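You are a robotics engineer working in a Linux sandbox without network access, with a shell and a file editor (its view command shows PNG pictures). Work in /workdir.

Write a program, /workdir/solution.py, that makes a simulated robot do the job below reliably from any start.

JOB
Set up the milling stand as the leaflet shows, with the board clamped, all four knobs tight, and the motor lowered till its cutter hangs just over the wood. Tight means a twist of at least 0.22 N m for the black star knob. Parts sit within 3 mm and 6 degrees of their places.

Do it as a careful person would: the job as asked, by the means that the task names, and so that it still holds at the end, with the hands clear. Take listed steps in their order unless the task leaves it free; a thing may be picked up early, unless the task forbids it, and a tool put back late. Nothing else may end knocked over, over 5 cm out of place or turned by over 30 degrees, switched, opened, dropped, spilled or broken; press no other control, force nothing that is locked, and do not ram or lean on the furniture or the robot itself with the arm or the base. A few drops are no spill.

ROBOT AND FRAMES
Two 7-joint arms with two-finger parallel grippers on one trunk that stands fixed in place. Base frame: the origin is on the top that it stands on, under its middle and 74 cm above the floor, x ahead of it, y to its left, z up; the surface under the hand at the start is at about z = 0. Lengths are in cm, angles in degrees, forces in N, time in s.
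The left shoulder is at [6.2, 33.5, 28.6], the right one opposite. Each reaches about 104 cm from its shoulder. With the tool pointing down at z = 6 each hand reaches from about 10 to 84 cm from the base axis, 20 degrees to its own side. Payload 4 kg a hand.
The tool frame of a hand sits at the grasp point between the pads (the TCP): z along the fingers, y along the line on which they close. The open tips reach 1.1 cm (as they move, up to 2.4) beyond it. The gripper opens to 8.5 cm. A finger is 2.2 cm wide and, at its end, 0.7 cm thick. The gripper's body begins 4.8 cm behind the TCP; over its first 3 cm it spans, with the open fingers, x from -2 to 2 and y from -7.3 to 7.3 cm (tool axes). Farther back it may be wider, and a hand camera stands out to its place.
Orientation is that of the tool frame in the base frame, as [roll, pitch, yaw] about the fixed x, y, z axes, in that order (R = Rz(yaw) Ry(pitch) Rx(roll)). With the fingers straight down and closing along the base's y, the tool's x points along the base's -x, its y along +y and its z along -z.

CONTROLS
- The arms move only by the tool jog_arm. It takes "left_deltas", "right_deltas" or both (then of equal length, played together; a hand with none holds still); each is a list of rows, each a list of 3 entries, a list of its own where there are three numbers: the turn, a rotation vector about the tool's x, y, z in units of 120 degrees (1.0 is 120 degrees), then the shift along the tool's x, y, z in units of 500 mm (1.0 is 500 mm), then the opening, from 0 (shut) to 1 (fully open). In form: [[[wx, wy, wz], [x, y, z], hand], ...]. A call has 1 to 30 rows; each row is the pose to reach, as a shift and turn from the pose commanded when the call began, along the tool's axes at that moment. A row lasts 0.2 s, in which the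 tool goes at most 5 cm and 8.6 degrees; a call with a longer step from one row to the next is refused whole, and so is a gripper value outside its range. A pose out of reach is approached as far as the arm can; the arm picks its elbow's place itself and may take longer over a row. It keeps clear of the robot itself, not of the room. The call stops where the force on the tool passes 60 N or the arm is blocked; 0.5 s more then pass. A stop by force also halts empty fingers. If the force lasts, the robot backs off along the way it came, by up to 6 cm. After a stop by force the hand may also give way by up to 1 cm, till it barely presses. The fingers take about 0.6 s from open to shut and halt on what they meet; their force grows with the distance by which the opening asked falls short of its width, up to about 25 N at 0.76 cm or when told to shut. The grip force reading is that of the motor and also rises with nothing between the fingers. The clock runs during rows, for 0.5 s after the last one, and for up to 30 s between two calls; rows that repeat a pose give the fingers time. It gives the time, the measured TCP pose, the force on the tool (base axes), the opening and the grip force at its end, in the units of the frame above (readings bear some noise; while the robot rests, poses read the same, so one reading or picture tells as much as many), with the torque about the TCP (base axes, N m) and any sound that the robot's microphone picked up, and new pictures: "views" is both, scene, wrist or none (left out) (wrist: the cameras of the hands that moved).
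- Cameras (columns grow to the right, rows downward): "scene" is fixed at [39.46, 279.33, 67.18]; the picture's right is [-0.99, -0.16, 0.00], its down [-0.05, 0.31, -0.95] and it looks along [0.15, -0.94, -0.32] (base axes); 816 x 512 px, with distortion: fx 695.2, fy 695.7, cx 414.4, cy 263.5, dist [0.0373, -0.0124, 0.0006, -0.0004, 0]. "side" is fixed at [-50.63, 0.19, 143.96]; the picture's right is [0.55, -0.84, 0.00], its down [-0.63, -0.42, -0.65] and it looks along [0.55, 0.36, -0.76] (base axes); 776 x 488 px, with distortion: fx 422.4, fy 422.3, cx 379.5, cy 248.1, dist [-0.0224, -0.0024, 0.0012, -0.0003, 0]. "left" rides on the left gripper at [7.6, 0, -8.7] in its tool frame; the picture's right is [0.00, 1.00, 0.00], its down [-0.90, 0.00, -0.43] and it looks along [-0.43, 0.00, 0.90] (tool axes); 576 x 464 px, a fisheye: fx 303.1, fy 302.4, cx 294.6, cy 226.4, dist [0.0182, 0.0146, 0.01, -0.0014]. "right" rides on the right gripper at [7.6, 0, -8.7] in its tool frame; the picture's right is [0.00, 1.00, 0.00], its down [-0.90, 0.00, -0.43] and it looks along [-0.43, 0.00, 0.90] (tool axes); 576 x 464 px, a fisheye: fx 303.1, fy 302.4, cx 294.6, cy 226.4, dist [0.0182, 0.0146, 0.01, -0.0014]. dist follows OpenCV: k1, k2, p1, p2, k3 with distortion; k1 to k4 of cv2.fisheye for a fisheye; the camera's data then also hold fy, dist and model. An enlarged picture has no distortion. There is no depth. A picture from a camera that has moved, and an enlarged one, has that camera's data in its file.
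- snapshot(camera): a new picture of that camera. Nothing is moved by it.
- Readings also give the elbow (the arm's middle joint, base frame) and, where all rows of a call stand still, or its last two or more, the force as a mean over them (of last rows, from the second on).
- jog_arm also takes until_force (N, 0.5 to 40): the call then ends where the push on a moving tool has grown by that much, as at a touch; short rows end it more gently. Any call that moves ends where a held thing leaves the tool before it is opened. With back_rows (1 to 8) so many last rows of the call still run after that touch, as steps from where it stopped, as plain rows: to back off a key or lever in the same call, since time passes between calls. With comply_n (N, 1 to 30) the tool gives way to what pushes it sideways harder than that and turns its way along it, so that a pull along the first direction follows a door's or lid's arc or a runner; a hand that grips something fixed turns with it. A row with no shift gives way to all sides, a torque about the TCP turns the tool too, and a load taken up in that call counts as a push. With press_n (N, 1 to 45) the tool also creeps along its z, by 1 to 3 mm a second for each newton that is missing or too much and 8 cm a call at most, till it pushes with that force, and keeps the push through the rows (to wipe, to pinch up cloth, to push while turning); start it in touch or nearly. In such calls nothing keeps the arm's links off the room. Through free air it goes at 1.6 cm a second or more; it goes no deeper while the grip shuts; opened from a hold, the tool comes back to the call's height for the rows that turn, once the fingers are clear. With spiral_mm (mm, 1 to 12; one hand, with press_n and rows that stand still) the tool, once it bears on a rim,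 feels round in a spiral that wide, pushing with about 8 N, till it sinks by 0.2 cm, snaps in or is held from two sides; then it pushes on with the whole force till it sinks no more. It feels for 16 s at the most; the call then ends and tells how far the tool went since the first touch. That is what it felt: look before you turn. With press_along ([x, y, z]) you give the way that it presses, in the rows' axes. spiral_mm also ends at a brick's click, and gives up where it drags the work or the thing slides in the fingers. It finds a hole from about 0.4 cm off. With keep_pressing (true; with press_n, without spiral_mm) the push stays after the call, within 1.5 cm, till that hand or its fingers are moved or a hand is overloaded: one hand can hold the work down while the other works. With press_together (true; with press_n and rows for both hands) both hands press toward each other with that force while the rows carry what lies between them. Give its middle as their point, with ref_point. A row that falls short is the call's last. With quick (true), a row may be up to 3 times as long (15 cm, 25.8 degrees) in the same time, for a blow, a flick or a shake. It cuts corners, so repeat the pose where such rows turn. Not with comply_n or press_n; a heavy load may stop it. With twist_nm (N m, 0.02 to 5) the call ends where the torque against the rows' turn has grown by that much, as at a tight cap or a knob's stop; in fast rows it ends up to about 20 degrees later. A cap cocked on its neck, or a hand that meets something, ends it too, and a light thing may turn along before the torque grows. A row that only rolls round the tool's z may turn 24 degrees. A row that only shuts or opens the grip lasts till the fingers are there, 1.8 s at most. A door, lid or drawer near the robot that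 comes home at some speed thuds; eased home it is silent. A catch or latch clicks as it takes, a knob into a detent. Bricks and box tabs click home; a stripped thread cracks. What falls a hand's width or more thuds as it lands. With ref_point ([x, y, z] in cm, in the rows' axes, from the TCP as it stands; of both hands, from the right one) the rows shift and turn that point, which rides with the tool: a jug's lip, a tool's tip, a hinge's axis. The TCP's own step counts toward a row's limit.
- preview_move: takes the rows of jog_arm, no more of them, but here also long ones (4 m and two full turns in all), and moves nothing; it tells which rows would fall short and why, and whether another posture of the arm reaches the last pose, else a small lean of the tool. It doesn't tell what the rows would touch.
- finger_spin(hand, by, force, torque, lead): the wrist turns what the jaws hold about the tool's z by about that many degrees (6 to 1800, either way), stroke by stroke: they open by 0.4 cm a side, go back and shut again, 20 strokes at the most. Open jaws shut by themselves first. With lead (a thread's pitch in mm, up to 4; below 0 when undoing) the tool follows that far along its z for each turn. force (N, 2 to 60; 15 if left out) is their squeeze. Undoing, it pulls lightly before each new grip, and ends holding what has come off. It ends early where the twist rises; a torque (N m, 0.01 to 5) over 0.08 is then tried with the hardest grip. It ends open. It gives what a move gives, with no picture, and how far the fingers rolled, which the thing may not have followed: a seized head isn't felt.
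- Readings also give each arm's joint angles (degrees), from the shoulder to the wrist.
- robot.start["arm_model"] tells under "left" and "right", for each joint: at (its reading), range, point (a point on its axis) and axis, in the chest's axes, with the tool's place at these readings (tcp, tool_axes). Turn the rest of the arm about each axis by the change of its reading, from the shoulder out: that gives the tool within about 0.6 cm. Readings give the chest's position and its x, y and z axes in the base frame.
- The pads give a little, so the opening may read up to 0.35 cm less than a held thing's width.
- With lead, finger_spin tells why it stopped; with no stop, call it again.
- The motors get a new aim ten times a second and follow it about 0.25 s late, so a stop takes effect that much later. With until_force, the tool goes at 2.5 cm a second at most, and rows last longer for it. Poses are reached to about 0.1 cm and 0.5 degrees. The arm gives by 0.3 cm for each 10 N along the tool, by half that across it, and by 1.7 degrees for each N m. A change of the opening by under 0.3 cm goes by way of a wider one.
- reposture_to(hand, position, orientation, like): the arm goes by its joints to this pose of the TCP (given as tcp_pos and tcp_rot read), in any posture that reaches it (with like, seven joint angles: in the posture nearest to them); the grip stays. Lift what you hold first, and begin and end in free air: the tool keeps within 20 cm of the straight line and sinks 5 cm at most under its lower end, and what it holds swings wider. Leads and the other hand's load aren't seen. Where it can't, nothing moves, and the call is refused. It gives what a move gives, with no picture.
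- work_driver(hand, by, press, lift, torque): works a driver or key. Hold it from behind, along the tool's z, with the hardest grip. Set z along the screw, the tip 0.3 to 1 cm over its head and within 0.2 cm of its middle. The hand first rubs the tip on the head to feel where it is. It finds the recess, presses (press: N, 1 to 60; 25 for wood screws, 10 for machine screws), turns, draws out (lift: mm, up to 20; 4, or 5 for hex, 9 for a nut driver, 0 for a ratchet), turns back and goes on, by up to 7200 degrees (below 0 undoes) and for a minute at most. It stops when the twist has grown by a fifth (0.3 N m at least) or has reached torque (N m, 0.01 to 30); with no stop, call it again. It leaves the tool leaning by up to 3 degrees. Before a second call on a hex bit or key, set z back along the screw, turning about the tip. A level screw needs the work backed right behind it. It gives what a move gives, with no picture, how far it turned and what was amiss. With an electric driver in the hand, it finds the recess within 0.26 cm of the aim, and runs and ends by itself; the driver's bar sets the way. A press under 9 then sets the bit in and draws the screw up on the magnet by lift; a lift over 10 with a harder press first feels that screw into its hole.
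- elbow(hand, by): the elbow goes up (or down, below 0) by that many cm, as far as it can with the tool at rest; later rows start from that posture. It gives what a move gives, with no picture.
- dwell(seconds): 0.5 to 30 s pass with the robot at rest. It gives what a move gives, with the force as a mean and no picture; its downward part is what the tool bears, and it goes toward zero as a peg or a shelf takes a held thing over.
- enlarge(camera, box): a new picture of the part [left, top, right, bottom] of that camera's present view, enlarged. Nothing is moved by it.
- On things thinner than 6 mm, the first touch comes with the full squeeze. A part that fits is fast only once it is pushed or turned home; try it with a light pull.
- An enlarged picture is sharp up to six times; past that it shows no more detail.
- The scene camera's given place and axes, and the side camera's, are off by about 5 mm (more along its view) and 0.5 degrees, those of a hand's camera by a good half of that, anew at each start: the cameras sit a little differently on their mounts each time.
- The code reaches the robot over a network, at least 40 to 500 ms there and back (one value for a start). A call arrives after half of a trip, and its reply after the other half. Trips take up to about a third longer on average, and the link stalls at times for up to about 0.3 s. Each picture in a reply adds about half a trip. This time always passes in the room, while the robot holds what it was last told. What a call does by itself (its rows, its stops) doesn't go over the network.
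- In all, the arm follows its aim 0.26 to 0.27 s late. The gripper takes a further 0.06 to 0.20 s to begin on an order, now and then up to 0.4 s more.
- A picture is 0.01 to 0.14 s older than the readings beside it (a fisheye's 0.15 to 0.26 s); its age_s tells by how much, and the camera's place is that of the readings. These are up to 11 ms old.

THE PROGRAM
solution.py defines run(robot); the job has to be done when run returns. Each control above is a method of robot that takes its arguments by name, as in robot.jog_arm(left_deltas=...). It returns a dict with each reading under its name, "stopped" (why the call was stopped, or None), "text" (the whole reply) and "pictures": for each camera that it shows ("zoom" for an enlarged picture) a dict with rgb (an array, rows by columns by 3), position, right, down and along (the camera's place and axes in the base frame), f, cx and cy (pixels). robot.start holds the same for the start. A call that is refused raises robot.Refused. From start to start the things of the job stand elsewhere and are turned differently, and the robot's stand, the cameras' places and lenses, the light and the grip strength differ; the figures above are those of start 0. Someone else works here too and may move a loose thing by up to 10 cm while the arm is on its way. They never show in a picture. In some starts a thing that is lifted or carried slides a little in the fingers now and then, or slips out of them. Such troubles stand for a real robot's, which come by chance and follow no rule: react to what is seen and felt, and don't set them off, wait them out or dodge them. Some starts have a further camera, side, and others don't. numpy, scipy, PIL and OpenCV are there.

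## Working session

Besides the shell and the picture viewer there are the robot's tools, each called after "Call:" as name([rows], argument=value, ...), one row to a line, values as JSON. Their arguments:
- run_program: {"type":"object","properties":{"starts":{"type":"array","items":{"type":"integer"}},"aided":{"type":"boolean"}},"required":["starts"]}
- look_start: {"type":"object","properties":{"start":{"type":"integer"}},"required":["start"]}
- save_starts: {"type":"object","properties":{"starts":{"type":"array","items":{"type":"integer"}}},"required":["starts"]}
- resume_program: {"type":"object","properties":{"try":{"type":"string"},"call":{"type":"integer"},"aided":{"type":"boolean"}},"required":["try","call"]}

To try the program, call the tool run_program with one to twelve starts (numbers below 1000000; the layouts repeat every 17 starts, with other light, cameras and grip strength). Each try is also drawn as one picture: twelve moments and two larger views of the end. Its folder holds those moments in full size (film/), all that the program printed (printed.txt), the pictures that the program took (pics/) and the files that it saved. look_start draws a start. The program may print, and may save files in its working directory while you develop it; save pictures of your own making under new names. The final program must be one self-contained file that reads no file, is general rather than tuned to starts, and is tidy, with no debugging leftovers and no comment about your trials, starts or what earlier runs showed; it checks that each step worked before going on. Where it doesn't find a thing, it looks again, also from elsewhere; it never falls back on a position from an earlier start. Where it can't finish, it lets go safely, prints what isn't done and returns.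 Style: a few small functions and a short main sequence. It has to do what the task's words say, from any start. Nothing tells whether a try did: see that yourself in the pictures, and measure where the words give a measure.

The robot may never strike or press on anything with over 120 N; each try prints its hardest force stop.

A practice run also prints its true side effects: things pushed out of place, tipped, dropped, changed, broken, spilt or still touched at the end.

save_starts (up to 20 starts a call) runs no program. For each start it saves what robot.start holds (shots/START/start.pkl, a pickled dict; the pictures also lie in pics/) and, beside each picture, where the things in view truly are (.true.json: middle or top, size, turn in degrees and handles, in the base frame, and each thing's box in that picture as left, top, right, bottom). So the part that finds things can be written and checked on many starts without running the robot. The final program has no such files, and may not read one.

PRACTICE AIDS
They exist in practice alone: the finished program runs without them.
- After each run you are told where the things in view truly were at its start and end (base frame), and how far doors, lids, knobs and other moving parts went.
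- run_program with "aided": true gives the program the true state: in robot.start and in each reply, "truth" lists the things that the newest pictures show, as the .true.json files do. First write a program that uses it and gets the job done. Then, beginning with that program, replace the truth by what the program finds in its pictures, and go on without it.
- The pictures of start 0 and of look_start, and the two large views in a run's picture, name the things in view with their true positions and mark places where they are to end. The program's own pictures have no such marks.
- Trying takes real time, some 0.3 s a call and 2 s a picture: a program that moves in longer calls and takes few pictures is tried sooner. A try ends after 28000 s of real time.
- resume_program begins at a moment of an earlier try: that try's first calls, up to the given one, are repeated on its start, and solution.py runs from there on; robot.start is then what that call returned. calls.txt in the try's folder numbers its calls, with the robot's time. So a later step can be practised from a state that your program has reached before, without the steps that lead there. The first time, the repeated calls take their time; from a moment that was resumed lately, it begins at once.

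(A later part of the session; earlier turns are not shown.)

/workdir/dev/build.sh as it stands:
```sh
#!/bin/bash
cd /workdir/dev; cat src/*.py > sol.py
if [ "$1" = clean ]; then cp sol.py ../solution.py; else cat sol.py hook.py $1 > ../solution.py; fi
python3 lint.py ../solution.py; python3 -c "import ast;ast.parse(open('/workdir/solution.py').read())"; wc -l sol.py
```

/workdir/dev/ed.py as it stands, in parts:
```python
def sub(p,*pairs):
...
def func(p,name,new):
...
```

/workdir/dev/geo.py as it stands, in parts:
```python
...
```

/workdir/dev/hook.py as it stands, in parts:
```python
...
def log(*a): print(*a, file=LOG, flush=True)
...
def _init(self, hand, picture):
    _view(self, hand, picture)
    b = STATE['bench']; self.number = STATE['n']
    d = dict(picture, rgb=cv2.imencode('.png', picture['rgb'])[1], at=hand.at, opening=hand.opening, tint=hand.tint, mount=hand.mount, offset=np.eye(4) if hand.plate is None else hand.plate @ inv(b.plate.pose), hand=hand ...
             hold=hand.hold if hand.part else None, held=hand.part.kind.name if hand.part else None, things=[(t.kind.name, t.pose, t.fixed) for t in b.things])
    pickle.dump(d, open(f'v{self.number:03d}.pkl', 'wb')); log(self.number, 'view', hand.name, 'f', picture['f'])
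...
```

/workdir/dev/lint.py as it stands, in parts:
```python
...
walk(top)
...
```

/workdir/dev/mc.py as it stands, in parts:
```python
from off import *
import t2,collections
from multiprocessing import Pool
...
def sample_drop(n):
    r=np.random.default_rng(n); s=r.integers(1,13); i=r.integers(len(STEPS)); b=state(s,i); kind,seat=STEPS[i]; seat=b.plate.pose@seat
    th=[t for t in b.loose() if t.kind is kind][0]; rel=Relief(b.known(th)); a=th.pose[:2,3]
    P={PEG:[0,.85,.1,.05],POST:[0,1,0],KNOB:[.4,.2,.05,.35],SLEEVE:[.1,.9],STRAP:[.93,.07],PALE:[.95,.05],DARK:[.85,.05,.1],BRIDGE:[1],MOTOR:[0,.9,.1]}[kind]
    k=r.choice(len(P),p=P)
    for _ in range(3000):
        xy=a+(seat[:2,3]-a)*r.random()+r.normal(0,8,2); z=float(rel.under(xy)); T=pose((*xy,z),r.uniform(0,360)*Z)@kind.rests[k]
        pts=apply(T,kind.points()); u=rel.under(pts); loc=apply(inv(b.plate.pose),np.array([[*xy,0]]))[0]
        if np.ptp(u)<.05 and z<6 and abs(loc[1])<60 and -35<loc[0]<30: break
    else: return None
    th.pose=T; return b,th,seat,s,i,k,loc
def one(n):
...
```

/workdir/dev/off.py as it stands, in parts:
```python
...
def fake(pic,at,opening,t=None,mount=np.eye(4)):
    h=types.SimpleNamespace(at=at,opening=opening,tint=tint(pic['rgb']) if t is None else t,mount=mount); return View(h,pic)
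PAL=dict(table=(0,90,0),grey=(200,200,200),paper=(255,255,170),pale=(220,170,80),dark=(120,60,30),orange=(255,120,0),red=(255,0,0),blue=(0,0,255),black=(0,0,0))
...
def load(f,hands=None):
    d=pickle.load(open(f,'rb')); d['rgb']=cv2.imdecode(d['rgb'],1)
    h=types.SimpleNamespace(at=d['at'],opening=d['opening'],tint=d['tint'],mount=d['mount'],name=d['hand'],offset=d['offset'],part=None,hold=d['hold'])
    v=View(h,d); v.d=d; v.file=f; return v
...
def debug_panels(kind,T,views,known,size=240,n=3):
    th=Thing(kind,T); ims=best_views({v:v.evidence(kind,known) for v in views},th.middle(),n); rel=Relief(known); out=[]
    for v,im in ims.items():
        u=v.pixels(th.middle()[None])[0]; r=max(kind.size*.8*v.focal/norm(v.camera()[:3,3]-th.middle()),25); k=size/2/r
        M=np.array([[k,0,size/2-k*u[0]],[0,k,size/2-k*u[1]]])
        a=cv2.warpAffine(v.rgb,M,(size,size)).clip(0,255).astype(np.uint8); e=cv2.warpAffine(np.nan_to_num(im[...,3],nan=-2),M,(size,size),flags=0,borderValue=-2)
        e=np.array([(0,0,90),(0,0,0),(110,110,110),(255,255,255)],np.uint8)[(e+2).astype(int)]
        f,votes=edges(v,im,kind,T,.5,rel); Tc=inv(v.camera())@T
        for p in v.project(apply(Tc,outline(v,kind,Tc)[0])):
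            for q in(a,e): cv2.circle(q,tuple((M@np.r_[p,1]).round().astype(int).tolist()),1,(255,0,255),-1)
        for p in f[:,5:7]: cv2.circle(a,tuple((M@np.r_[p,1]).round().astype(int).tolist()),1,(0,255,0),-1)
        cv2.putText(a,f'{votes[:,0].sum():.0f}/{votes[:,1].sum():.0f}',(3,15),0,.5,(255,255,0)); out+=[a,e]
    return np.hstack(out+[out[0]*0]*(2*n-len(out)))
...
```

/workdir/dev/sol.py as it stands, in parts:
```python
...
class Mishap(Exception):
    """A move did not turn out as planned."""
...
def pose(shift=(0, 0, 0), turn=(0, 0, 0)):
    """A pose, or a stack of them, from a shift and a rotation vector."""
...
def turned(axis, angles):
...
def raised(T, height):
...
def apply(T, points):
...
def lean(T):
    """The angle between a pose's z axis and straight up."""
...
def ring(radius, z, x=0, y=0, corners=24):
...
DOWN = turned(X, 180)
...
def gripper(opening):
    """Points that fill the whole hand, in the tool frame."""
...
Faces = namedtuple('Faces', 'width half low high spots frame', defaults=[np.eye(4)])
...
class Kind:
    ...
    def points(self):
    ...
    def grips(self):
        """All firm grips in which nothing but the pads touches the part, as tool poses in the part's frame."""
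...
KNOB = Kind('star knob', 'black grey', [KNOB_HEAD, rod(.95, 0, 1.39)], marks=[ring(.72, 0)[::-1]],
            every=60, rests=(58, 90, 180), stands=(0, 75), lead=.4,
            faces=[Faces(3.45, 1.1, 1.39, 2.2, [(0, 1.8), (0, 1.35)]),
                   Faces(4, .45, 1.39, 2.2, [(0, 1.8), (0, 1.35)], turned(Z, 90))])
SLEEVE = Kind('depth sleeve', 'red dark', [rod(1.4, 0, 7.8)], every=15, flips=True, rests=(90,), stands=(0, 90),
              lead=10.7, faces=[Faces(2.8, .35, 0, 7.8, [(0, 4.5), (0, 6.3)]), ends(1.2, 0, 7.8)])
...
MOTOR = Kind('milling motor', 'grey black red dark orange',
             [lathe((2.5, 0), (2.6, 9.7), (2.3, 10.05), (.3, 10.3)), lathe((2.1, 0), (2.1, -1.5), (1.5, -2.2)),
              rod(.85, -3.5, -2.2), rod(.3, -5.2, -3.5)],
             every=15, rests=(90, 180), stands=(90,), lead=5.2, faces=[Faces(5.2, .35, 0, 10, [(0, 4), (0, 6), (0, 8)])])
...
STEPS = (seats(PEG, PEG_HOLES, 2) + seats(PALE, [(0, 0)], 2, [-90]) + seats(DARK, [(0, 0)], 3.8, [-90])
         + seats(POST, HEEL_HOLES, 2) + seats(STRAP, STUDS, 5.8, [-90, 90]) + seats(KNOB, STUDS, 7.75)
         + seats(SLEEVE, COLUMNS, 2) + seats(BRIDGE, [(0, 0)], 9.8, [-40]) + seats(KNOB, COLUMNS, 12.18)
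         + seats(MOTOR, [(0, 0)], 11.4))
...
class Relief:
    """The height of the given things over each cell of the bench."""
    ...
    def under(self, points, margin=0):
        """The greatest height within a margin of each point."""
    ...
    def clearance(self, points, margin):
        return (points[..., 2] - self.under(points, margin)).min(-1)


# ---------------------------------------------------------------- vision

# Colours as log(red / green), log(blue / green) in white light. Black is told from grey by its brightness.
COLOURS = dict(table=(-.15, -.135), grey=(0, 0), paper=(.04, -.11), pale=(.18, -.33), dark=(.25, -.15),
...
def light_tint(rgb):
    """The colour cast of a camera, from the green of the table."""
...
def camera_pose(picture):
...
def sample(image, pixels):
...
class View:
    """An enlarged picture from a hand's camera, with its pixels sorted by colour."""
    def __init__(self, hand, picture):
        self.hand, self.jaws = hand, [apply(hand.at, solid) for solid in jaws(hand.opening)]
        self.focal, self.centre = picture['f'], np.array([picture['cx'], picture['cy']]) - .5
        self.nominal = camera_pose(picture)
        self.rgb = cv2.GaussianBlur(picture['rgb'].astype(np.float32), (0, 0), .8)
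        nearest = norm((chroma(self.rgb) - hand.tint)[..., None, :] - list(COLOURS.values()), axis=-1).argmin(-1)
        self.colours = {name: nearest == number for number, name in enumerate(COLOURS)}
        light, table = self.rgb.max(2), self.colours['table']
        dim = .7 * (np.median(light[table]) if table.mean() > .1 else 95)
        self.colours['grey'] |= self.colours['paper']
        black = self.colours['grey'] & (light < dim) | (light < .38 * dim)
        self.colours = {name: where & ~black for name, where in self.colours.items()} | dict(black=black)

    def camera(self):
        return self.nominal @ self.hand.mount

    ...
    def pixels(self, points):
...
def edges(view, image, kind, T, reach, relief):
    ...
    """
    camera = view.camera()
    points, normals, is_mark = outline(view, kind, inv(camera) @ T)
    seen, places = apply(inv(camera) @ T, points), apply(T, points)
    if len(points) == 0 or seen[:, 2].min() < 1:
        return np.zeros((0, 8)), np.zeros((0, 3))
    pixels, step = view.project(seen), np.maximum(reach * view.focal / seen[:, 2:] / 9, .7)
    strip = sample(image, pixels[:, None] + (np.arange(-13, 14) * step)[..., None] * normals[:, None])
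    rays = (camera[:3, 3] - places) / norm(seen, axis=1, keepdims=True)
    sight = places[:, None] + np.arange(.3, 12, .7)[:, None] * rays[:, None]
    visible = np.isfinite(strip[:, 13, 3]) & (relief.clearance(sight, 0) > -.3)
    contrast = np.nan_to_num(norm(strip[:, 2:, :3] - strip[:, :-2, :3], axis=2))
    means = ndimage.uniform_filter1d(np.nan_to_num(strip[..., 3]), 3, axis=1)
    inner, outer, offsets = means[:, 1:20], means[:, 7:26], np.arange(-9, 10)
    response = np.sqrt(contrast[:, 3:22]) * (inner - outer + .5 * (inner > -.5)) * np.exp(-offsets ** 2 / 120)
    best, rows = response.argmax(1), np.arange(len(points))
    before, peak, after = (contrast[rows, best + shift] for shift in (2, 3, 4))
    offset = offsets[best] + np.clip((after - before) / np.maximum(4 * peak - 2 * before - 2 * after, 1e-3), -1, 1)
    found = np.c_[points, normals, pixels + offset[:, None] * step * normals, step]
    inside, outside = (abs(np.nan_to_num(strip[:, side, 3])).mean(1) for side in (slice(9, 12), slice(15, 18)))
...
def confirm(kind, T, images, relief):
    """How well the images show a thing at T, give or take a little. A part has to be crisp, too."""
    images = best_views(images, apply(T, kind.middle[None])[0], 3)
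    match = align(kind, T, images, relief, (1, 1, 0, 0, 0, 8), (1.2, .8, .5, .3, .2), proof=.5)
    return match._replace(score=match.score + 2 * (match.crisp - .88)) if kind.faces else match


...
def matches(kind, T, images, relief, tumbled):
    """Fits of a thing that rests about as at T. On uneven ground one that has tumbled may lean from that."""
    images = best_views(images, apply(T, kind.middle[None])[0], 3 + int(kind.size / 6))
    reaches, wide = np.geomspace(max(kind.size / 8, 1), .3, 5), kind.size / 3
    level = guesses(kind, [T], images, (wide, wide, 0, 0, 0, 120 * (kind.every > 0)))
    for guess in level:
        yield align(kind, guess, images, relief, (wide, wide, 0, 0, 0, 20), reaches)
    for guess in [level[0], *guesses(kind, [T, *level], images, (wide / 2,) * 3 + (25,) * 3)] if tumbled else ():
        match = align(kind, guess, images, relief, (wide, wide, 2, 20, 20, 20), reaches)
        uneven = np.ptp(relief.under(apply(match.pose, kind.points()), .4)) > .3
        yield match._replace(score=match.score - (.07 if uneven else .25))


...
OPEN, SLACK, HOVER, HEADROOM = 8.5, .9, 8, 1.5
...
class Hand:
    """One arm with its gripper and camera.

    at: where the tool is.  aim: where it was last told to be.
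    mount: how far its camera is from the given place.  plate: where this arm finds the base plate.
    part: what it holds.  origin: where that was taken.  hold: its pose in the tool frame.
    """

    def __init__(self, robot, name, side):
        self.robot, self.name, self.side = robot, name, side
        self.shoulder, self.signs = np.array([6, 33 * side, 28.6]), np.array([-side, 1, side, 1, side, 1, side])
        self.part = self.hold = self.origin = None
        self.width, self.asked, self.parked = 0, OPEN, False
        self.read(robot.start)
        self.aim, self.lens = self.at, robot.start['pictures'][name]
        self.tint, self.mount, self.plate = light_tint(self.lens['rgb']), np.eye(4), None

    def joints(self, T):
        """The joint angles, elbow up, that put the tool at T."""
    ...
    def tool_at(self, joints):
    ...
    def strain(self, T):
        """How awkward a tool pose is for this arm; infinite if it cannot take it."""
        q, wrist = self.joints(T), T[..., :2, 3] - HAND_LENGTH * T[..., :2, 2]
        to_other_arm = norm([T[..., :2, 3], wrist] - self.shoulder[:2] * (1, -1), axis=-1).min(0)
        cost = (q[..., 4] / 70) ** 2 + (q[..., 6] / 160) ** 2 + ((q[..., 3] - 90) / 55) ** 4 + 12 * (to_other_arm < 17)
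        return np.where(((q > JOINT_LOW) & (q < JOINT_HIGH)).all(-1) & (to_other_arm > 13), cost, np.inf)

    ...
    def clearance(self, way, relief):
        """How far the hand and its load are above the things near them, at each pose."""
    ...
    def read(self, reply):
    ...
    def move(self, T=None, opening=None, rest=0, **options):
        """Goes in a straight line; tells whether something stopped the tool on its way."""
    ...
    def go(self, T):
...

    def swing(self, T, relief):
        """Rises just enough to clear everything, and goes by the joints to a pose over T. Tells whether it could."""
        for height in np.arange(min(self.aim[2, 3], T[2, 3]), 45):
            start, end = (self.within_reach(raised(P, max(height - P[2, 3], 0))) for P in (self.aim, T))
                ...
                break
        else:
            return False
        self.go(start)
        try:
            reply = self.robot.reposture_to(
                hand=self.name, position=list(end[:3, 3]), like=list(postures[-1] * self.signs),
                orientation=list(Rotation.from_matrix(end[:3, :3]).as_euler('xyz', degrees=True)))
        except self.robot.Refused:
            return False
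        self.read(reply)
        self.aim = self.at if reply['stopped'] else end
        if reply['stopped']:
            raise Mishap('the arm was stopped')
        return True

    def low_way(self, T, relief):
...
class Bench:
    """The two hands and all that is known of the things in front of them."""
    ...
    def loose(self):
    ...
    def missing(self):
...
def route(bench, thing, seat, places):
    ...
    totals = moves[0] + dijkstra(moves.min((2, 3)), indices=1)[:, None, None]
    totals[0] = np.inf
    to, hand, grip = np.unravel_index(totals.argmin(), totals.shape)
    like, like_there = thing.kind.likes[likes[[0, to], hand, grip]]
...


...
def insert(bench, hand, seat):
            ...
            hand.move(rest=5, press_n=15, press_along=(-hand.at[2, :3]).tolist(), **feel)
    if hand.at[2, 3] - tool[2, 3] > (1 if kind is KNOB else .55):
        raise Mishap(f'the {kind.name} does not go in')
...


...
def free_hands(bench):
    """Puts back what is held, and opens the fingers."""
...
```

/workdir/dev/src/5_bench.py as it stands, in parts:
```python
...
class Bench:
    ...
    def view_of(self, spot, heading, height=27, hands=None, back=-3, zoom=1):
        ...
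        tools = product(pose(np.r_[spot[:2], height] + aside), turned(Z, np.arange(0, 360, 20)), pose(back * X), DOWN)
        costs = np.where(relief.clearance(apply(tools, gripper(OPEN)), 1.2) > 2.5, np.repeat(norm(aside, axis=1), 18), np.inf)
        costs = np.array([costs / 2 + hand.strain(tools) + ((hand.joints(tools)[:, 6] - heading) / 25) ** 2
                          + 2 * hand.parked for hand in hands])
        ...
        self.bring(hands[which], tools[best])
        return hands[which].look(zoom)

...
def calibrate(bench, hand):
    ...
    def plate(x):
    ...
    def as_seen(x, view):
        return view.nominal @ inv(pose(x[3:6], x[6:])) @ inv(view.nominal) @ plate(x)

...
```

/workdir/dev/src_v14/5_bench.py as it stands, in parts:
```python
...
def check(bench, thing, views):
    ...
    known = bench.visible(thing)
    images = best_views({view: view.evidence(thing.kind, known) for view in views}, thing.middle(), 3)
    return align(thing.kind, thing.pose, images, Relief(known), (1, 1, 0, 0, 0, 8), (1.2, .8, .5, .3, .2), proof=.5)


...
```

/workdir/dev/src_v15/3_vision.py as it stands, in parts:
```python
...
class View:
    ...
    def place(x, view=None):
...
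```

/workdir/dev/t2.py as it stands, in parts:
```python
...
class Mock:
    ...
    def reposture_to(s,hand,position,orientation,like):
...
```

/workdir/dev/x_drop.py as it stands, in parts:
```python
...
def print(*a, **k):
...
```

```bash
cd /workdir/dev && grep -A7 'plan_drag' ../runs/018_start2008/log.txt | cut -c1-200 | head -44; grep -B1 -A12 'plan star knob right cost 10.0 tilt 30' ../runs/018_start2000/log.txt | cut -c1-220
```

```text
# plan_drag star knob left [14.26, 24.67, 5.34] hd 30.0 lean 140.0 by [1.5 2.6 0. ] (1.4s)
426 1554s l jog  [14.11, 63.21, 36.93] [-180.0, 0.1, 74.9] F [-0.6, -0.1, 0.0] M [0.01, -0.01, 0.0] w 0.02 [-59, 0, 15, 95, 0, 85, 0]
427 1555s r jog  [9.94, 16.38, 13.54] [179.8, 0.0, -140.2] F [-0.2, 0.2, 0.1] M [-0.01, 0.0, -0.04] w 8.52 [86, 34, 1, 91, -1, 53, 135]
428 1564s r rep  [14.09, -63.3, 36.95] [-179.8, 0.0, -75.2] F [0.2, 0.8, 0.1] M [0.0, 0.01, -0.01] w 8.52 [-59, 0, 15, 95, 0, 84, 0]
429 1568s l rep  [14.18, 24.62, 13.38] [-179.8, 39.8, 30.2] F [0.0, 0.2, 0.0] M [0.02, -0.02, 0.0] w 0.02 [-4, 23, 0, 140, -20, 54, -9]
430 1572s l jog {'until_force': 4} [14.31, 24.71, 5.38] [-179.8, 40.0, 30.2] F [-0.4, 0.3, 0.8] M [0.02, 0.01, -0.02] w 0.02 [-6, 40, -3, 142, -25, 36, 0] stopped in row 3 (left hand): the force on th
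431 1573s l jog  [14.32, 24.72, 5.36] [-179.8, 40.0, 30.2] F [1.0, 1.1, 5.4] M [0.03, -0.03, 0.0] w 0.02 [-6, 40, -3, 142, -25, 36, 0]
432 1576s l jog {'until_force': 20} [15.76, 27.35, 5.22] [-179.9, 39.9, 30.2] F [0.0, 0.9, -0.2] M [0.01, 0.03, 0.01] w 0.02 [-9, 40, 0, 139, -21, 39, 0]
--
# plan_drag star knob left [12.89, 22.34, 5.34] hd -90.0 lean 140.0 by [-0. -3.  0.] (1.6s)
451 1667s l jog  [14.13, 63.28, 36.96] [180.0, -0.1, 74.9] F [0.0, 0.0, -0.5] M [0.02, 0.01, 0.01] w 0.01 [-64, 0, 10, 95, 0, 85, 0]
452 1668s r jog  [9.72, 16.29, 13.55] [179.8, 0.1, -140.0] F [0.0, 0.1, -0.7] M [0.01, 0.0, 0.0] w 8.52 [86, 34, 1, 91, -1, 53, 135]
453 1678s r rep  [14.11, -63.25, 36.9] [179.8, 0.0, -75.0] F [0.3, 0.3, -0.5] M [-0.03, 0.0, 0.01] w 8.52 [-55, 0, 19, 95, 0, 84, 0]
454 1685s l rep  [12.89, 22.39, 13.35] [-180.0, 40.1, -90.1] F [-1.2, -0.1, -0.3] M [0.01, 0.02, 0.04] w 0.01 [75, 27, -2, 130, 10, 62, 4]
455 1688s l jog {'until_force': 4} [12.93, 22.34, 7.61] [-179.9, 40.0, -90.0] F [0.2, -0.5, 0.2] M [0.02, 0.02, 0.01] w 0.01 [75, 37, -2, 131, 11, 51, 1] stopped in row 3 (left hand): the force on the
456 1690s l jog  [12.89, 22.35, 7.5] [-179.5, 39.8, -89.7] F [-0.4, 0.9, 4.2] M [-0.22, -0.25, 0.01] w 0.01 [75, 37, -1, 132, 12, 50, 1]
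457 1692s l jog {'until_force': 20} [12.88, 19.33, 7.45] [-180.0, 40.1, -90.1] F [-0.3, 0.0, 0.7] M [0.04, 0.0, 0.0] w 0.01 [76, 38, -2, 126, 10, 55, 1]
--
# plan_drag star knob left [12.86, 22.36, 5.34] hd -90.0 lean 140.0 by [-1.1 -1.1  0. ] (1.9s)
476 1775s l jog  [14.09, 63.23, 36.92] [-179.9, -0.2, 75.0] F [0.2, 0.3, -0.3] M [-0.01, 0.02, -0.03] w 0.0 [-56, 0, 18, 95, 0, 84, 0] stops so far: 1
477 1777s r jog  [9.7, 16.31, 13.46] [179.8, 0.1, -140.0] F [0.4, 0.1, 0.5] M [-0.01, -0.04, 0.01] w 8.5 [85, 34, 0, 91, 0, 53, 134] stops so far: 1
478 1788s r rep  [14.1, -63.26, 36.96] [-179.9, 0.2, -74.7] F [0.2, -0.6, 0.0] M [-0.01, 0.03, -0.05] w 8.5 [-57, 0, 17, 95, 0, 85, 0] stops so far: 1
479 1795s l rep  [12.86, 22.4, 13.38] [-179.7, 40.2, -89.7] F [0.1, -0.7, -0.3] M [0.02, 0.0, 0.03] w 0.0 [75, 27, -1, 130, 9, 62, 4] stops so far: 1
480 1798s l jog {'until_force': 4} [12.8, 22.42, 7.48] [-179.6, 40.1, -89.6] F [-0.1, -0.4, 0.8] M [-0.05, -0.08, 0.0] w 0.0 [76, 37, -1, 132, 11, 50, 1] stops so far: 1 stopped in row 3 (left hand): 
481 1800s l jog  [12.77, 22.43, 7.24] [-179.6, 40.1, -89.6] F [-1.6, -0.4, 1.0] M [-0.03, 0.0, 0.02] w 0.0 [76, 37, -1, 132, 11, 50, 1] stops so far: 1
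482 1801s l jog {'until_force': 20} [11.7, 21.19, 7.27] [-179.7, 40.1, -89.7] F [-0.2, -0.4, 0.5] M [0.01, 0.0, 0.0] w 0.0 [77, 38, -2, 130, 10, 51, 0] stops so far: 1
--
# plan_drag star knob left [12.9, 22.36, 5.34] hd -90.0 lean 140.0 by [-2.6 -1.5  0. ] (1.6s)
503 1910s l jog  [14.12, 63.26, 36.91] [179.9, -0.1, 74.8] F [0.7, -0.4, 0.3] M [0.0, -0.02, -0.01] w 0.02 [-61, 0, 13, 95, 0, 84, 0] stops so far: 1
504 1911s r jog  [9.83, 16.37, 13.42] [179.8, 0.1, -140.2] F [-0.1, -0.6, -0.1] M [-0.04, 0.02, 0.01] w 8.5 [84, 35, 0, 91, 0, 53, 134] stops so far: 1
505 1921s r rep  [14.09, -63.32, 36.91] [-179.9, 0.1, -75.1] F [0.2, 0.4, 0.1] M [0.0, 0.01, -0.02] w 8.5 [-51, 0, 23, 95, 0, 85, 0] stops so far: 1
506 1928s l rep  [12.84, 22.36, 13.37] [-179.8, 40.0, -90.1] F [-0.8, -1.0, -0.1] M [0.04, 0.01, -0.04] w 0.02 [75, 27, -2, 130, 10, 62, 4] stops so far: 1
507 1932s l jog {'until_force': 4} [12.93, 22.35, 7.57] [-179.7, 39.9, -89.9] F [1.2, -0.6, -0.3] M [0.0, -0.02, 0.01] w 0.02 [75, 37, -1, 132, 11, 50, 1] stops so far: 1 stopped in row 3 (left hand):
508 1933s l jog  [12.92, 22.36, 7.47] [-179.3, 39.7, -89.6] F [-0.5, 0.2, 2.9] M [-0.19, -0.28, 0.0] w 0.02 [76, 37, -1, 132, 12, 50, 1] stops so far: 1
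509 1935s l jog {'until_force': 20} [10.23, 20.84, 7.32] [-179.8, 39.9, -90.0] F [-0.1, 0.1, -0.3] M [0.0, 0.0, 0.04] w 0.02 [79, 38, -4, 130, 8, 52, -1] stops so far: 1
--
# plan_drag star knob left [12.9, 22.34, 5.34] hd -90.0 lean 140.0 by [-0. -3.  0.] (1.4s)
530 2034s l jog  [14.14, 63.25, 36.91] [179.8, 0.0, 75.0] F [-0.2, -0.1, -0.5] M [0.0, 0.0, 0.0] w 0.0 [-59, 0, 15, 95, 0, 84, 0] stops so far: 1
531 2035s r jog  [9.81, 16.33, 13.48] [179.9, 0.0, -140.0] F [0.0, 0.3, -0.5] M [-0.03, 0.0, 0.0] w 8.5 [85, 35, 0, 91, 0, 53, 134] stops so far: 1
532 2044s r rep  [14.12, -63.23, 36.97] [179.9, 0.1, -75.0] F [1.2, -0.7, -0.1] M [-0.02, -0.01, 0.01] w 8.5 [-60, 0, 14, 95, 0, 85, 0] stops so far: 1
533 2051s l rep  [12.86, 22.39, 13.32] [-179.7, 40.0, -89.9] F [-0.5, 0.2, -0.8] M [-0.01, 0.0, -0.01] w 0.0 [76, 27, -1, 130, 10, 62, 4] stops so far: 1
534 2055s l jog {'until_force': 4} [12.8, 22.39, 5.63] [-179.6, 39.9, -89.9] F [-0.9, -0.5, -0.9] M [0.0, 0.01, -0.06] w 0.0 [76, 40, -1, 132, 12, 47, 0] stops so far: 1 stopped in row 3 (left hand): 
535 2056s l jog  [12.83, 22.41, 5.58] [-179.3, 39.9, -89.9] F [-1.5, -1.7, 2.0] M [-0.01, -0.18, -0.18] w 0.0 [76, 40, -1, 132, 12, 46, 0] stops so far: 1
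536 2058s l jog {'until_force': 20} [12.87, 19.38, 5.55] [-179.7, 39.9, -89.8] F [0.0, 0.5, 0.1] M [-0.01, 0.01, 0.04] w 0.0 [76, 41, -2, 126, 11, 51, 1] stops so far: 1
==== star knob -> [39.64, -7.66, 12.18] hd 0.1 lean 0.0
# plan star knob right cost 10.0 tilt 30 at [ 17.9 -23.8   2.8] grip [0.8 0.  2.8] w 3.45 to [42.48, -39.95, 0.0] hd 0.0 lean 0.0 (2.0s)
330 1312s l rep  [14.09, 63.26, 36.92] [179.9, -0.1, 74.8] F [0.1, 0.1, 1.1] M [0.01, -0.02, 0.01] w 8.48 [-70, 0, 4, 95, 0, 84, 0]
331 1318s r rep  [17.82, -23.85, 10.76] [179.9, 30.0, 53.5] F [-0.2, 0.0, 0.5] M [0.03, -0.02, 0.0] w 8.53 [44, 25, -2, 131, 5, 52, 2]
332 view right f 237.7
# check star knob 0.91 2.20771144278607 [17.48, -24.59, 0.0] hd 175.1 lean 0.0 moved [ 0.09 -0.11] err [0.08, 0.01, 0.03] true yaw 114.0 tilt 0 (0.1s)
333 1321s r jog  [17.88, -23.96, 10.74] [179.9, 30.0, 55.2] F [0.0, 0.0, 0.2] M [-0.01, 0.01, 0.01] w 4.4 [44, 25, -2, 132, 6, 52, 2]
334 1323s r jog {'until_force': 8} [17.83, -23.95, 6.88] [179.9, 30.1, 55.2] F [-0.1, 0.1, 0.5] M [0.03, -0.02, 0.03] w 4.4 [44, 32, -1, 133, 7, 44, 1]
335 1325s r jog {'until_force': 6} [17.81, -23.91, 2.8] [179.9, 30.1, 55.2] F [-0.6, 0.6, 0.4] M [0.0, 0.01, -0.01] w 4.4 [45, 39, -1, 134, 8, 35, 0]
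336 1327s r jog  [17.82, -23.93, 2.82] [179.9, 30.0, 55.2] F [0.1, -0.3, -0.9] M [0.01, 0.0, 0.02] w 0.02 [45, 39, -1, 134, 8, 35, 0]
!! MISHAP the fingers missed the star knob
337 1329s r jog  [17.82, -23.93, 2.81] [179.9, 30.0, 55.2] F [-0.3, 0.0, -0.4] M [0.01, -0.01, 0.02] w 1.0 [45, 39, -1, 134, 8, 35, 0]
338 1330s r jog  [17.92, -23.79, 10.92] [179.8, 29.8, 55.2] F [-0.6, 0.9, -0.7] M [0.0, 0.04, 0.02] w 1.0 [45, 25, -1, 132, 6, 52, 3]
339 1332s r jog  [17.94, -23.79, 10.89] [179.9, 30.0, 55.2] F [0.4, -0.6, -0.3] M [0.02, 0.0, 0.01] w 8.52 [45, 25, -1, 131, 6, 52, 3]
```

```bash
cd /workdir/dev && cp -r src src_v18 && cat ed.py && cat > e1.py <<'E'
from ed import *
sub(2, "Faces(4, .45, 1.39, 2.2, [(0, 1.8), (0, 1.35)], turned(Z, 90))", "Faces(4, .45, 1.39, 2.2, [(0, 1.8), (0, 1.35), (0, 1), (0, .65)], turned(Z, 90))")
sub(4, """        to_other_arm = norm([T[..., :2, 3], wrist] - self.shoulder[:2] * (1, -1), axis=-1).min(0)
""", """        tool_room, wrist_room = norm([T[..., :2, 3], wrist] - self.shoulder[:2] * (1, -1), axis=-1)
        to_other_arm = np.minimum(tool_room + 4, wrist_room)
""")
sub(4, """        self.go(start)
        try:
            reply = self.robot.reposture_to(
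                hand=self.name, position=list(end[:3, 3]), like=list(postures[-1] * self.signs),
                orientation=list(Rotation.from_matrix(end[:3, :3]).as_euler('xyz', degrees=True)))
        except self.robot.Refused:
            return False
        self.read(reply)
        self.aim = self.at if reply['stopped'] else end
        if reply['stopped']:
            raise Mishap('the arm was stopped')
        return True
""", """        self.go(start)
        # The arm keeps to the arc of its joints only over a short swing.
        return all(self.reposture(leg[-1]) for leg in np.array_split(postures, 1 + np.ptp(postures[:, 0]) // 70))
""")
sub(4, """    def swing(self, T, relief):
""", """    def reposture(self, joints):
        \"\"\"Goes to a posture by the joints. Tells whether the arm agreed to.\"\"\"
        T = self.tool_at(joints)
        try:
            reply = self.robot.reposture_to(
                hand=self.name, position=list(T[:3, 3]), like=list(joints * self.signs),
                orientation=list(Rotation.from_matrix(T[:3, :3]).as_euler('xyz', degrees=True)))
        except self.robot.Refused:
            return False
        self.read(reply)
        self.aim = self.at if reply['stopped'] else T
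        if reply['stopped']:
            raise Mishap('the arm was stopped')
        return True

    def swing(self, T, relief):
""")
sub(6, """    totals[0] = np.inf
""", """    totals[:2 if thing.kind is KNOB and lean(thing.pose) > 4 else 1] = np.inf
""")
sub(7, "(1 if kind is KNOB else .55)", "(1 if kind in (KNOB, SLEEVE, MOTOR) else .55)")
E
python3 e1.py; cat > t64.py <<'E'
from off import *
import collections
d=collections.defaultdict(list)
for g in KNOB.grips():
    if g.tool[:3,1]@(1,1,0)>0: d[g.width,round(180-lean(g.tool))].append(round(g.cost,1))
print(len(KNOB.grips()))
for k in sorted(d): print(k,len(d[k]),min(d[k]),end=' | ')
import t2
h=Bench(t2.Mock(0)).hands[0]; T=pose((40,10,10),(10,20,30))@DOWN; print(abs(h.tool_at(h.joints(T))-T).max())
E
export OMP_NUM_THREADS=1 OPENBLAS_NUM_THREADS=1; python3 t64.py
```

```text
def sub(p,*pairs):
    p='/workdir/dev/src/'+[f for f in __import__('os').listdir('/workdir/dev/src') if f.startswith(str(p))][0]
    s=open(p).read()
    for a,b in zip(pairs[::2],pairs[1::2]):
        assert s.count(a)==1,(p,a,s.count(a)); s=s.replace(a,b)
    open(p,'w').write(s)
def func(p,name,new):
    import re
    p='/workdir/dev/src/'+[f for f in __import__('os').listdir('/workdir/dev/src') if f.startswith(str(p))][0]
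    s=open(p).read(); m=re.search(r'^( *)def '+name+r'\(',s,re.M); ind=m[1]
    e=re.search(r'\n+(?= {0,%d}\S)|\n*\Z'%len(ind),s[m.end():]); 
    open(p,'w').write(s[:m.start()]+new.strip('\n')+s[m.end()+e.start():])
1284
(3.45, 0) 13 1.2 | (3.45, 15) 26 1.2 | (3.45, 30) 26 1.2 | (3.45, 45) 26 1.2 | (3.45, 60) 26 1.2 | (3.45, 75) 28 1.2 | (3.45, 90) 28 1.2 | (3.45, 105) 26 1.2 | (3.45, 120) 22 1.2 | (3.45, 135) 20 1.2 | (3.45, 150) 20 1.2 | (3.45, 165) 20 1.2 | (3.45, 180) 10 1.2 | (4, 0) 23 5.7 | (4, 15) 46 5.8 | (4, 30) 48 5.8 | (4, 45) 44 5.8 | (4, 60) 30 5.8 | (4, 75) 24 5.8 | (4, 90) 22 5.8 | (4, 105) 20 5.8 | (4, 120) 20 5.8 | (4, 135) 22 5.8 | (4, 150) 22 5.8 | (4, 165) 20 5.8 | (4, 180) 10 5.7 | 3.434088569065352e-09
```

```bash
cd /workdir/dev && cat > e2.py <<'E'
from ed import *
sub(3, """        self.nominal = camera_pose(picture)
""", """        self.eye = hand.at @ hand.eye
        self.gaze = inv(self.eye) @ camera_pose(picture)
""", "return self.nominal @ self.hand.mount", "return self.eye @ self.hand.mount @ self.gaze",
"""    rays = (camera[:3, 3] - places) / norm(seen, axis=1, keepdims=True)
    sight = places[:, None] + np.arange(.3, 12, .7)[:, None] * rays[:, None]
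    visible = np.isfinite(strip[:, 13, 3]) & (relief.clearance(sight, 0) > -.3)
""", """    visible = np.isfinite(strip[:, 13, 3]) & relief.in_sight(places, camera[:3, 3])
""",
"best_views(images, apply(T, kind.middle[None])[0], 3)", "best_views(images, apply(T, kind.middle[None])[0], relief, 3)",
"best_views(images, apply(T, kind.middle[None])[0], 3 + int(kind.size / 6))", "best_views(images, apply(T, kind.middle[None])[0], relief, 3 + int(kind.size / 6))")
func(3, 'best_views', '''
def best_views(images, point, relief, count):
    """Those of the images that show a point largest, and the most of its surroundings."""
    def scale(view):
        around, eye = point + ring(1.5, 0, corners=6), view.eye[:3, 3]
        shown = np.isfinite(sample(images[view], view.pixels(around)[None])).mean()
        return shown ** 2 * (.2 + relief.in_sight(around, eye).mean()) * view.focal / norm(eye - point)

    return {view: images[view] for view in sorted(images, key=scale, reverse=True)[:count]}
''')
sub(2, """        return (points[..., 2] - self.under(points, margin)).min(-1)
""", """        return (points[..., 2] - self.under(points, margin)).min(-1)

    def in_sight(self, points, eye):
        rays = (eye - points) / norm(eye - points, axis=-1, keepdims=True)
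        return self.clearance(points[..., None, :] + np.arange(.3, 12, .7)[:, None] * rays[..., None, :], 0) > -.3
""")
sub(4, """    mount: how far its camera is from the given place.  plate: where this arm finds the base plate.
""", """    eye: the given place of its camera on the tool.  mount: how far the camera is from there.
    plate: where this arm finds the base plate.
""", """        self.tint, self.mount, self.plate = light_tint(self.lens['rgb']), np.eye(4), None
""", """        self.eye, self.mount = inv(self.at) @ camera_pose(self.lens), np.eye(4)
        self.tint, self.plate = light_tint(self.lens['rgb']), None
""")
func(4, 'look', '''
    def look(self, zoom=1, spot=None):
        """A view straight ahead of the camera, or one that is zoomed in on a spot."""
        size = np.array(self.lens['rgb'].shape[1::-1])
        ray, half = apply(inv(self.at @ self.eye), spot[None])[0] if zoom > 1 else Z, size.min() / 2 // zoom
        middle = np.clip(size / 2 + self.lens['f'] * 2 * ray[:2] / (norm(ray) + ray[2]), half, size - half)
        box = np.r_[middle - half, middle + half].astype(int).tolist()
        return View(self, self.robot.enlarge(camera=self.name, box=box)['pictures']['zoom'])
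''')
sub(5, "return view.nominal @ inv(pose(x[3:6], x[6:])) @ inv(view.nominal) @ plate(x)", "return view.eye @ inv(pose(x[3:6], x[6:])) @ inv(view.eye) @ plate(x)",
"return hands[which].look(zoom)", "return hands[which].look(zoom, spot)",
"""        costs = np.where(relief.clearance(apply(tools, gripper(OPEN)), 1.2) > 2.5, np.repeat(norm(aside, axis=1), 18), np.inf)
        costs = np.array([costs / 2 + hand.strain(tools)""", """        costs = np.repeat(norm(aside, axis=1), 18) / 2
        costs[relief.clearance(apply(tools, gripper(OPEN)), 1.2) < 2.5] = np.inf
        if zoom > 1:
            costs += 12 * ~relief.in_sight(spot, (tools @ hands[0].eye)[:, :3, 3])
        costs = np.array([costs + hand.strain(tools)""")
E
python3 e2.py; sed -i "s/mount=hand.mount, offset/mount=hand.mount, eye=hand.eye, offset/" hook.py
python3 - <<'E'
s=open('off.py').read()
s=s.replace("offset=d['offset'],part=None","offset=d['offset'],eye=d.get('eye',inv(d['at'])@camera_pose(d)),part=None")
s=s.replace("mount=mount); return View(h,pic)","mount=mount,eye=inv(at)@camera_pose(pic)); return View(h,pic)")
s=s.replace("th.middle(),n); rel=Relief(known)","th.middle(),Relief(known),n); rel=Relief(known)")
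open('off.py','w').write(s)
E
grep -n "nominal" src/*.py; grep -n 'zoom' src/5_bench.py; cat ev.py | head -50
```

```text
45:    def view_of(self, spot, heading, height=27, hands=None, back=-3, zoom=1):
52:        if zoom > 1:
60:        return hands[which].look(zoom, spot)
140:                                back=4, zoom=np.clip(12 / kind.size, 1, 2))
"""evaluate search on the drop set: ev.py pattern [nviews...]"""
from off import *
import re
S=pickle.load(open('dropset.pkl','rb'))
def seat_of(o,known): return known[1].pose@STEPS[int(re.sub(r'\D','',o['id'].split('_')[-1]))-1][1]
def setup(o,n):
    vs=[load(f) for f in o['views'][:n]]; return vs,[t for t in things_of(vs[-1].d['things']) if t.kind.colours]
def judge(o,m):
    kind=KINDS[o['kind']]
    if m.pose is None: return 'none'
    mid=Thing(kind,m.pose).middle(); ln=lean(m.pose); s=f'{m.score:.2f}/{ln:.0f}'
    if not o['truth']: return s+f' {mid.round(1).tolist()}'
    t=min(o['truth'],key=lambda t:norm(mid-t['centre'])); e=norm(mid-t['centre']); d=abs(ln-t['tilt'])
    if kind.likes[-1,2,2]<0: d=min(d,abs(180-ln-t['tilt']))
    return s+(' ok' if e<.4 and d<8 else f' e{e:.1f} t{t["tilt"]}')
def one(a):
    o,ns=a; out=[]; s=o['id'][4:]+' '+o['kind'].split()[-1][:4]
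    for n in ns:
        vs,known=setup(o,n); t0=time.process_time(); m=search(KINDS[o['kind']],vs,known,[seat_of(o,known),pose(np.r_[o['spot'][:2],Relief(known).under(o['spot'])])]); out.append(m)
        s+=f' | {judge(o,m)} {time.process_time()-t0:.0f}s'
    return o['id'],s,out
if __name__=='__main__':
    from multiprocessing import Pool
    ns=[int(a) for a in sys.argv[2:]] or [2,5]; res=[]
    sel=[o for o in S if re.search(sys.argv[1],o['id']+' '+o['kind']) and o['id'].startswith('015')]
    for o,(i,s,out) in zip(sel,Pool(2).imap(one,[(o,ns) for o in sel])):
        res.append((o,ns,out))
        if s.count(' ok')<len(ns) or out[-1].score<.55: print(s,flush=True)
    print(len(res),'cases'); pickle.dump(res,open('ev.pkl','wb'))
```

```bash
cd /workdir/dev && export OMP_NUM_THREADS=1 OPENBLAS_NUM_THREADS=1; sed -i 's/^def judge(o,m)/def verdict(o,m)/; s/{judge(o,m)}/{verdict(o,m)}/' ev.py; python3 - <<'E'
s=open('mc.py').read()
s=s.replace("i=r.integers(len(STEPS)); b=state","i=r.choice([10,11,15,16]) if os.environ.get('KN') else r.integers(len(STEPS)); b=state").replace("import t2,collections","import t2,collections,os")
open('mc.py','w').write(s)
E
python3 -c "
from off import *
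print([(i,k.name) for i,(k,_) in enumerate(STEPS) if k is KNOB])"; time KN=1 timeout 560 python3 mc.py 0:100 | cut -c1-260
```

```text
[(10, 'star knob'), (11, 'star knob'), (15, 'star knob'), (16, 'star knob')]
real	9m20.034s
user	0m0.810s
sys	0m0.174s
```

```bash
cd /workdir/dev; pgrep -af python | head; export OMP_NUM_THREADS=1 OPENBLAS_NUM_THREADS=1; grep -n "in_sight\|def reposture\|tool_room" src/*.py | cut -c1-150; cat > t65.py <<'E'
from mc import *
import cProfile,pstats
n=int(sys.argv[1]); p=cProfile.Profile(); p.enable(); print(one(n)); p.disable(); pstats.Stats(p).sort_stats('cumtime').print_stats(10)
E
KN=1 timeout 200 python3 t65.py 3 | cut -c1-200 | head -24
```

```text
src/2_parts.py:177:    def in_sight(self, points, eye):
src/3_vision.py:128:    visible = np.isfinite(strip[:, 13, 3]) & relief.in_sight(places, camera[:3, 3])
src/3_vision.py:211:        return shown ** 2 * (.2 + relief.in_sight(around, eye).mean()) * view.focal / norm(eye - point)
src/4_hand.py:49:        tool_room, wrist_room = norm([T[..., :2, 3], wrist] - self.shoulder[:2] * (1, -1), axis=-1)
src/4_hand.py:50:        to_other_arm = np.minimum(tool_room + 4, wrist_room)
src/4_hand.py:100:    def reposture(self, joints):
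src/5_bench.py:53:            costs += 12 * ~relief.in_sight(spot, (tools @ hands[0].eye)[:, :3, 3])
(3, ('star knob', 0, True, '#3 L10 step10 at [ 23.1 -35.2   0. ] rel [ -7.4 -25. ] hd41 l0>0 2s'))
         31501 function calls (31380 primitive calls) in 2.013 seconds

   Ordered by: cumulative time
   List reduced from 403 to 10 due to restriction <10>

   ncalls  tottime  percall  cumtime  percall filename:lineno(function)
        1    0.000    0.000    2.014    2.014 /workdir/dev/mc.py:37(one)
        1    0.000    0.000    1.734    1.734 /workdir/dev/mc.py:5(finish)
        1    0.000    0.000    1.733    1.733 /workdir/dev/sol.py:1004(plan)
        1    0.002    0.002    1.696    1.696 /workdir/dev/sol.py:990(route)
        1    0.091    0.091    1.077    1.077 /workdir/dev/sol.py:176(grips)
       14    0.361    0.026    0.636    0.045 /workdir/dev/sol.py:102(gap)
        3    0.000    0.000    0.603    0.201 /workdir/dev/sol.py:993(<genexpr>)
        2    0.010    0.005    0.603    0.302 /workdir/dev/sol.py:951(options)
      393    0.491    0.001    0.492    0.001 /workdir/dev/sol.py:61(apply)
      927    0.391    0.000    0.391    0.000 {method 'reduce' of 'numpy.ufunc' objects}
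```

```bash
cd /workdir/dev && export OMP_NUM_THREADS=1 OPENBLAS_NUM_THREADS=1; cat > t66.py <<'E'
from mc import *
if __name__=='__main__':
    a=sys.argv[1:]; ns=range(*map(int,a[0].split(':'))) if ':' in a[0] else list(map(int,a))
    for n,r in Pool(2).imap_unordered(one,ns):
        if r: print(r[1],'ok ' if r[2] else 'BAD',r[3],flush=True)
E
KN=1 timeout 240 python3 t66.py 0:60 > mc.txt; sort mc.txt | cut -c1-200
```

```text
0 ok  #0 L11 step15 at [ 18.3 -27.4   0. ] rel [-12.1 -27.9] hd-31 l15>15 r0>0 4s
0 ok  #10 L10 step16 at [ 43.6 -22.7   0. ] rel [ 13.1 -12.5] hd-16 r0>0 1s
0 ok  #14 L2 step16 at [10.2 -8.2  0. ] rel [-20.2 -18.4] hd-163 l0>0 1s
0 ok  #17 L9 step16 at [ 24.4 -15.6   0. ] rel [ -6.4 -35. ] hd139 l0>0 1s
0 ok  #2 L11 step11 at [10.1 19.1  0. ] rel [-20.5  18.6] hd-98 r15>15 r0>0 4s
0 ok  #22 L10 step11 at [ 25.7 -20.8   2. ] rel [ -4.8 -10.6] hd-4 l0>0 1s
0 ok  #25 L7 step10 at [  6.3 -50.1   0. ] rel [-24.1 -30.1] hd70 r15>15 r0>0 3s
0 ok  #26 L11 step11 at [35.6  8.1  2. ] rel [5.1 7.7] hd58 l45>45 r0>0 7s
0 ok  #27 L1 step15 at [21.5  6.5  2. ] rel [ -9.1 -14. ] hd-76 r0>0 8s
0 ok  #3 L10 step10 at [ 23.1 -35.2   0. ] rel [ -7.4 -25. ] hd41 l0>0 1s
0 ok  #31 L7 step16 at [ 45.7 -39.7   0. ] rel [ 15.3 -19.4] hd76 r0>0 1s
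0 ok  #6 L6 step15 at [ 20.2 -50.5   0. ] rel [-10.7 -30.3] hd-77 r15>15 l0>0 3s
0 ok  #9 L6 step16 at [ 39.1 -33.1   2. ] rel [  8.3 -13. ] hd157 r0>0 1s
1 ok  #11 L2 step10 at [ 30.1 -14.2   0.8] rel [ -0.3 -24.4] hd-176 l13>45 l0>0 7s
1 ok  #16 L7 step15 at [ 30.8 -26.1   6.6] rel [ 0.3 -5.9] hd8 r28>30 l0>0 8s
1 ok  #20 L11 step11 at [ 18.8 -33.9   0.8] rel [-11.6 -34.4] hd162 l27>45 r0>0 7s
1 ok  #24 L5 step11 at [44.9 25.7  0.8] rel [14.3  5.5] hd120 r17>0 l28>30 l0>0 15s
1 ok  #29 L12 step10 at [ 23.1 -30.3   0.8] rel [ -7.6 -30.2] hd-50 drag[-0. -3.]t20 l2>60 l0>0 24s
1 ok  #4 L9 step16 at [44.9 -2.1  0.8] rel [ 14.1 -21.5] hd136 l13>45 l0>0 9s
2 ok  #21 L4 step16 at [ 22.3 -35.8   1.8] rel [ -8.1 -26.1] hd-117 r30>45 l28>30 r0>0 16s
2 ok  #23 L1 step15 at [11.5  3.2  1.8] rel [-19.  -17.3] hd-53 r15>30 l28>30 r0>0 24s
3 ok  #1 L6 step15 at [ 17.3 -32.2   2.4] rel [-13.4 -12. ] hd152 l30>30 l60>45 r28>30 l0>0 36s
3 ok  #12 L8 step11 at [26.5  6.4  4.4] rel [ -3.9 -13.4] hd83 r15>15 l60>45 r28>30 l0>0 30s
3 ok  #13 L11 step16 at [38.1  0.2  4.4] rel [ 7.5 -0.3] hd-19 l15>15 r60>45 r27>45 r0>0 29s
3 ok  #15 L12 step15 at [ 24.9 -10.1   4.4] rel [-5.8 -9.9] hd-9 l60>45 r34>30 r0>0 13s
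3 ok  #18 L11 step11 at [ 35.6 -12.6   4.4] rel [  5.1 -13. ] hd-40 l15>15 l60>45 r28>30 r0>0 28s
3 ok  #19 L8 step11 at [16.8  2.8  2.4] rel [-13.6 -16.9] hd-101 l0>0 l60>45 r28>30 l0>0 26s
3 ok  #28 L8 step16 at [16.3  5.2  2.4] rel [-14.1 -14.5] hd-95 r0>0 l60>45 l28>30 r0>0 32s
3 ok  #5 L9 step16 at [37.3  7.5  4.4] rel [  6.5 -11.9] hd138 drag[-0. -3.]t0 r0>0 l60>45 l28>30 r0>0 52s
3 ok  #7 L12 step15 at [11.9 -0.9  2.4] rel [-18.8  -0.8] hd-46 l0>0 r60>45 l28>30 r0>0 27s
3 ok  #8 L9 step11 at [ 25.2 -12.3   2.4] rel [ -5.6 -31.7] hd141 l0>0 r60>45 l28>30 l0>0 28s
```

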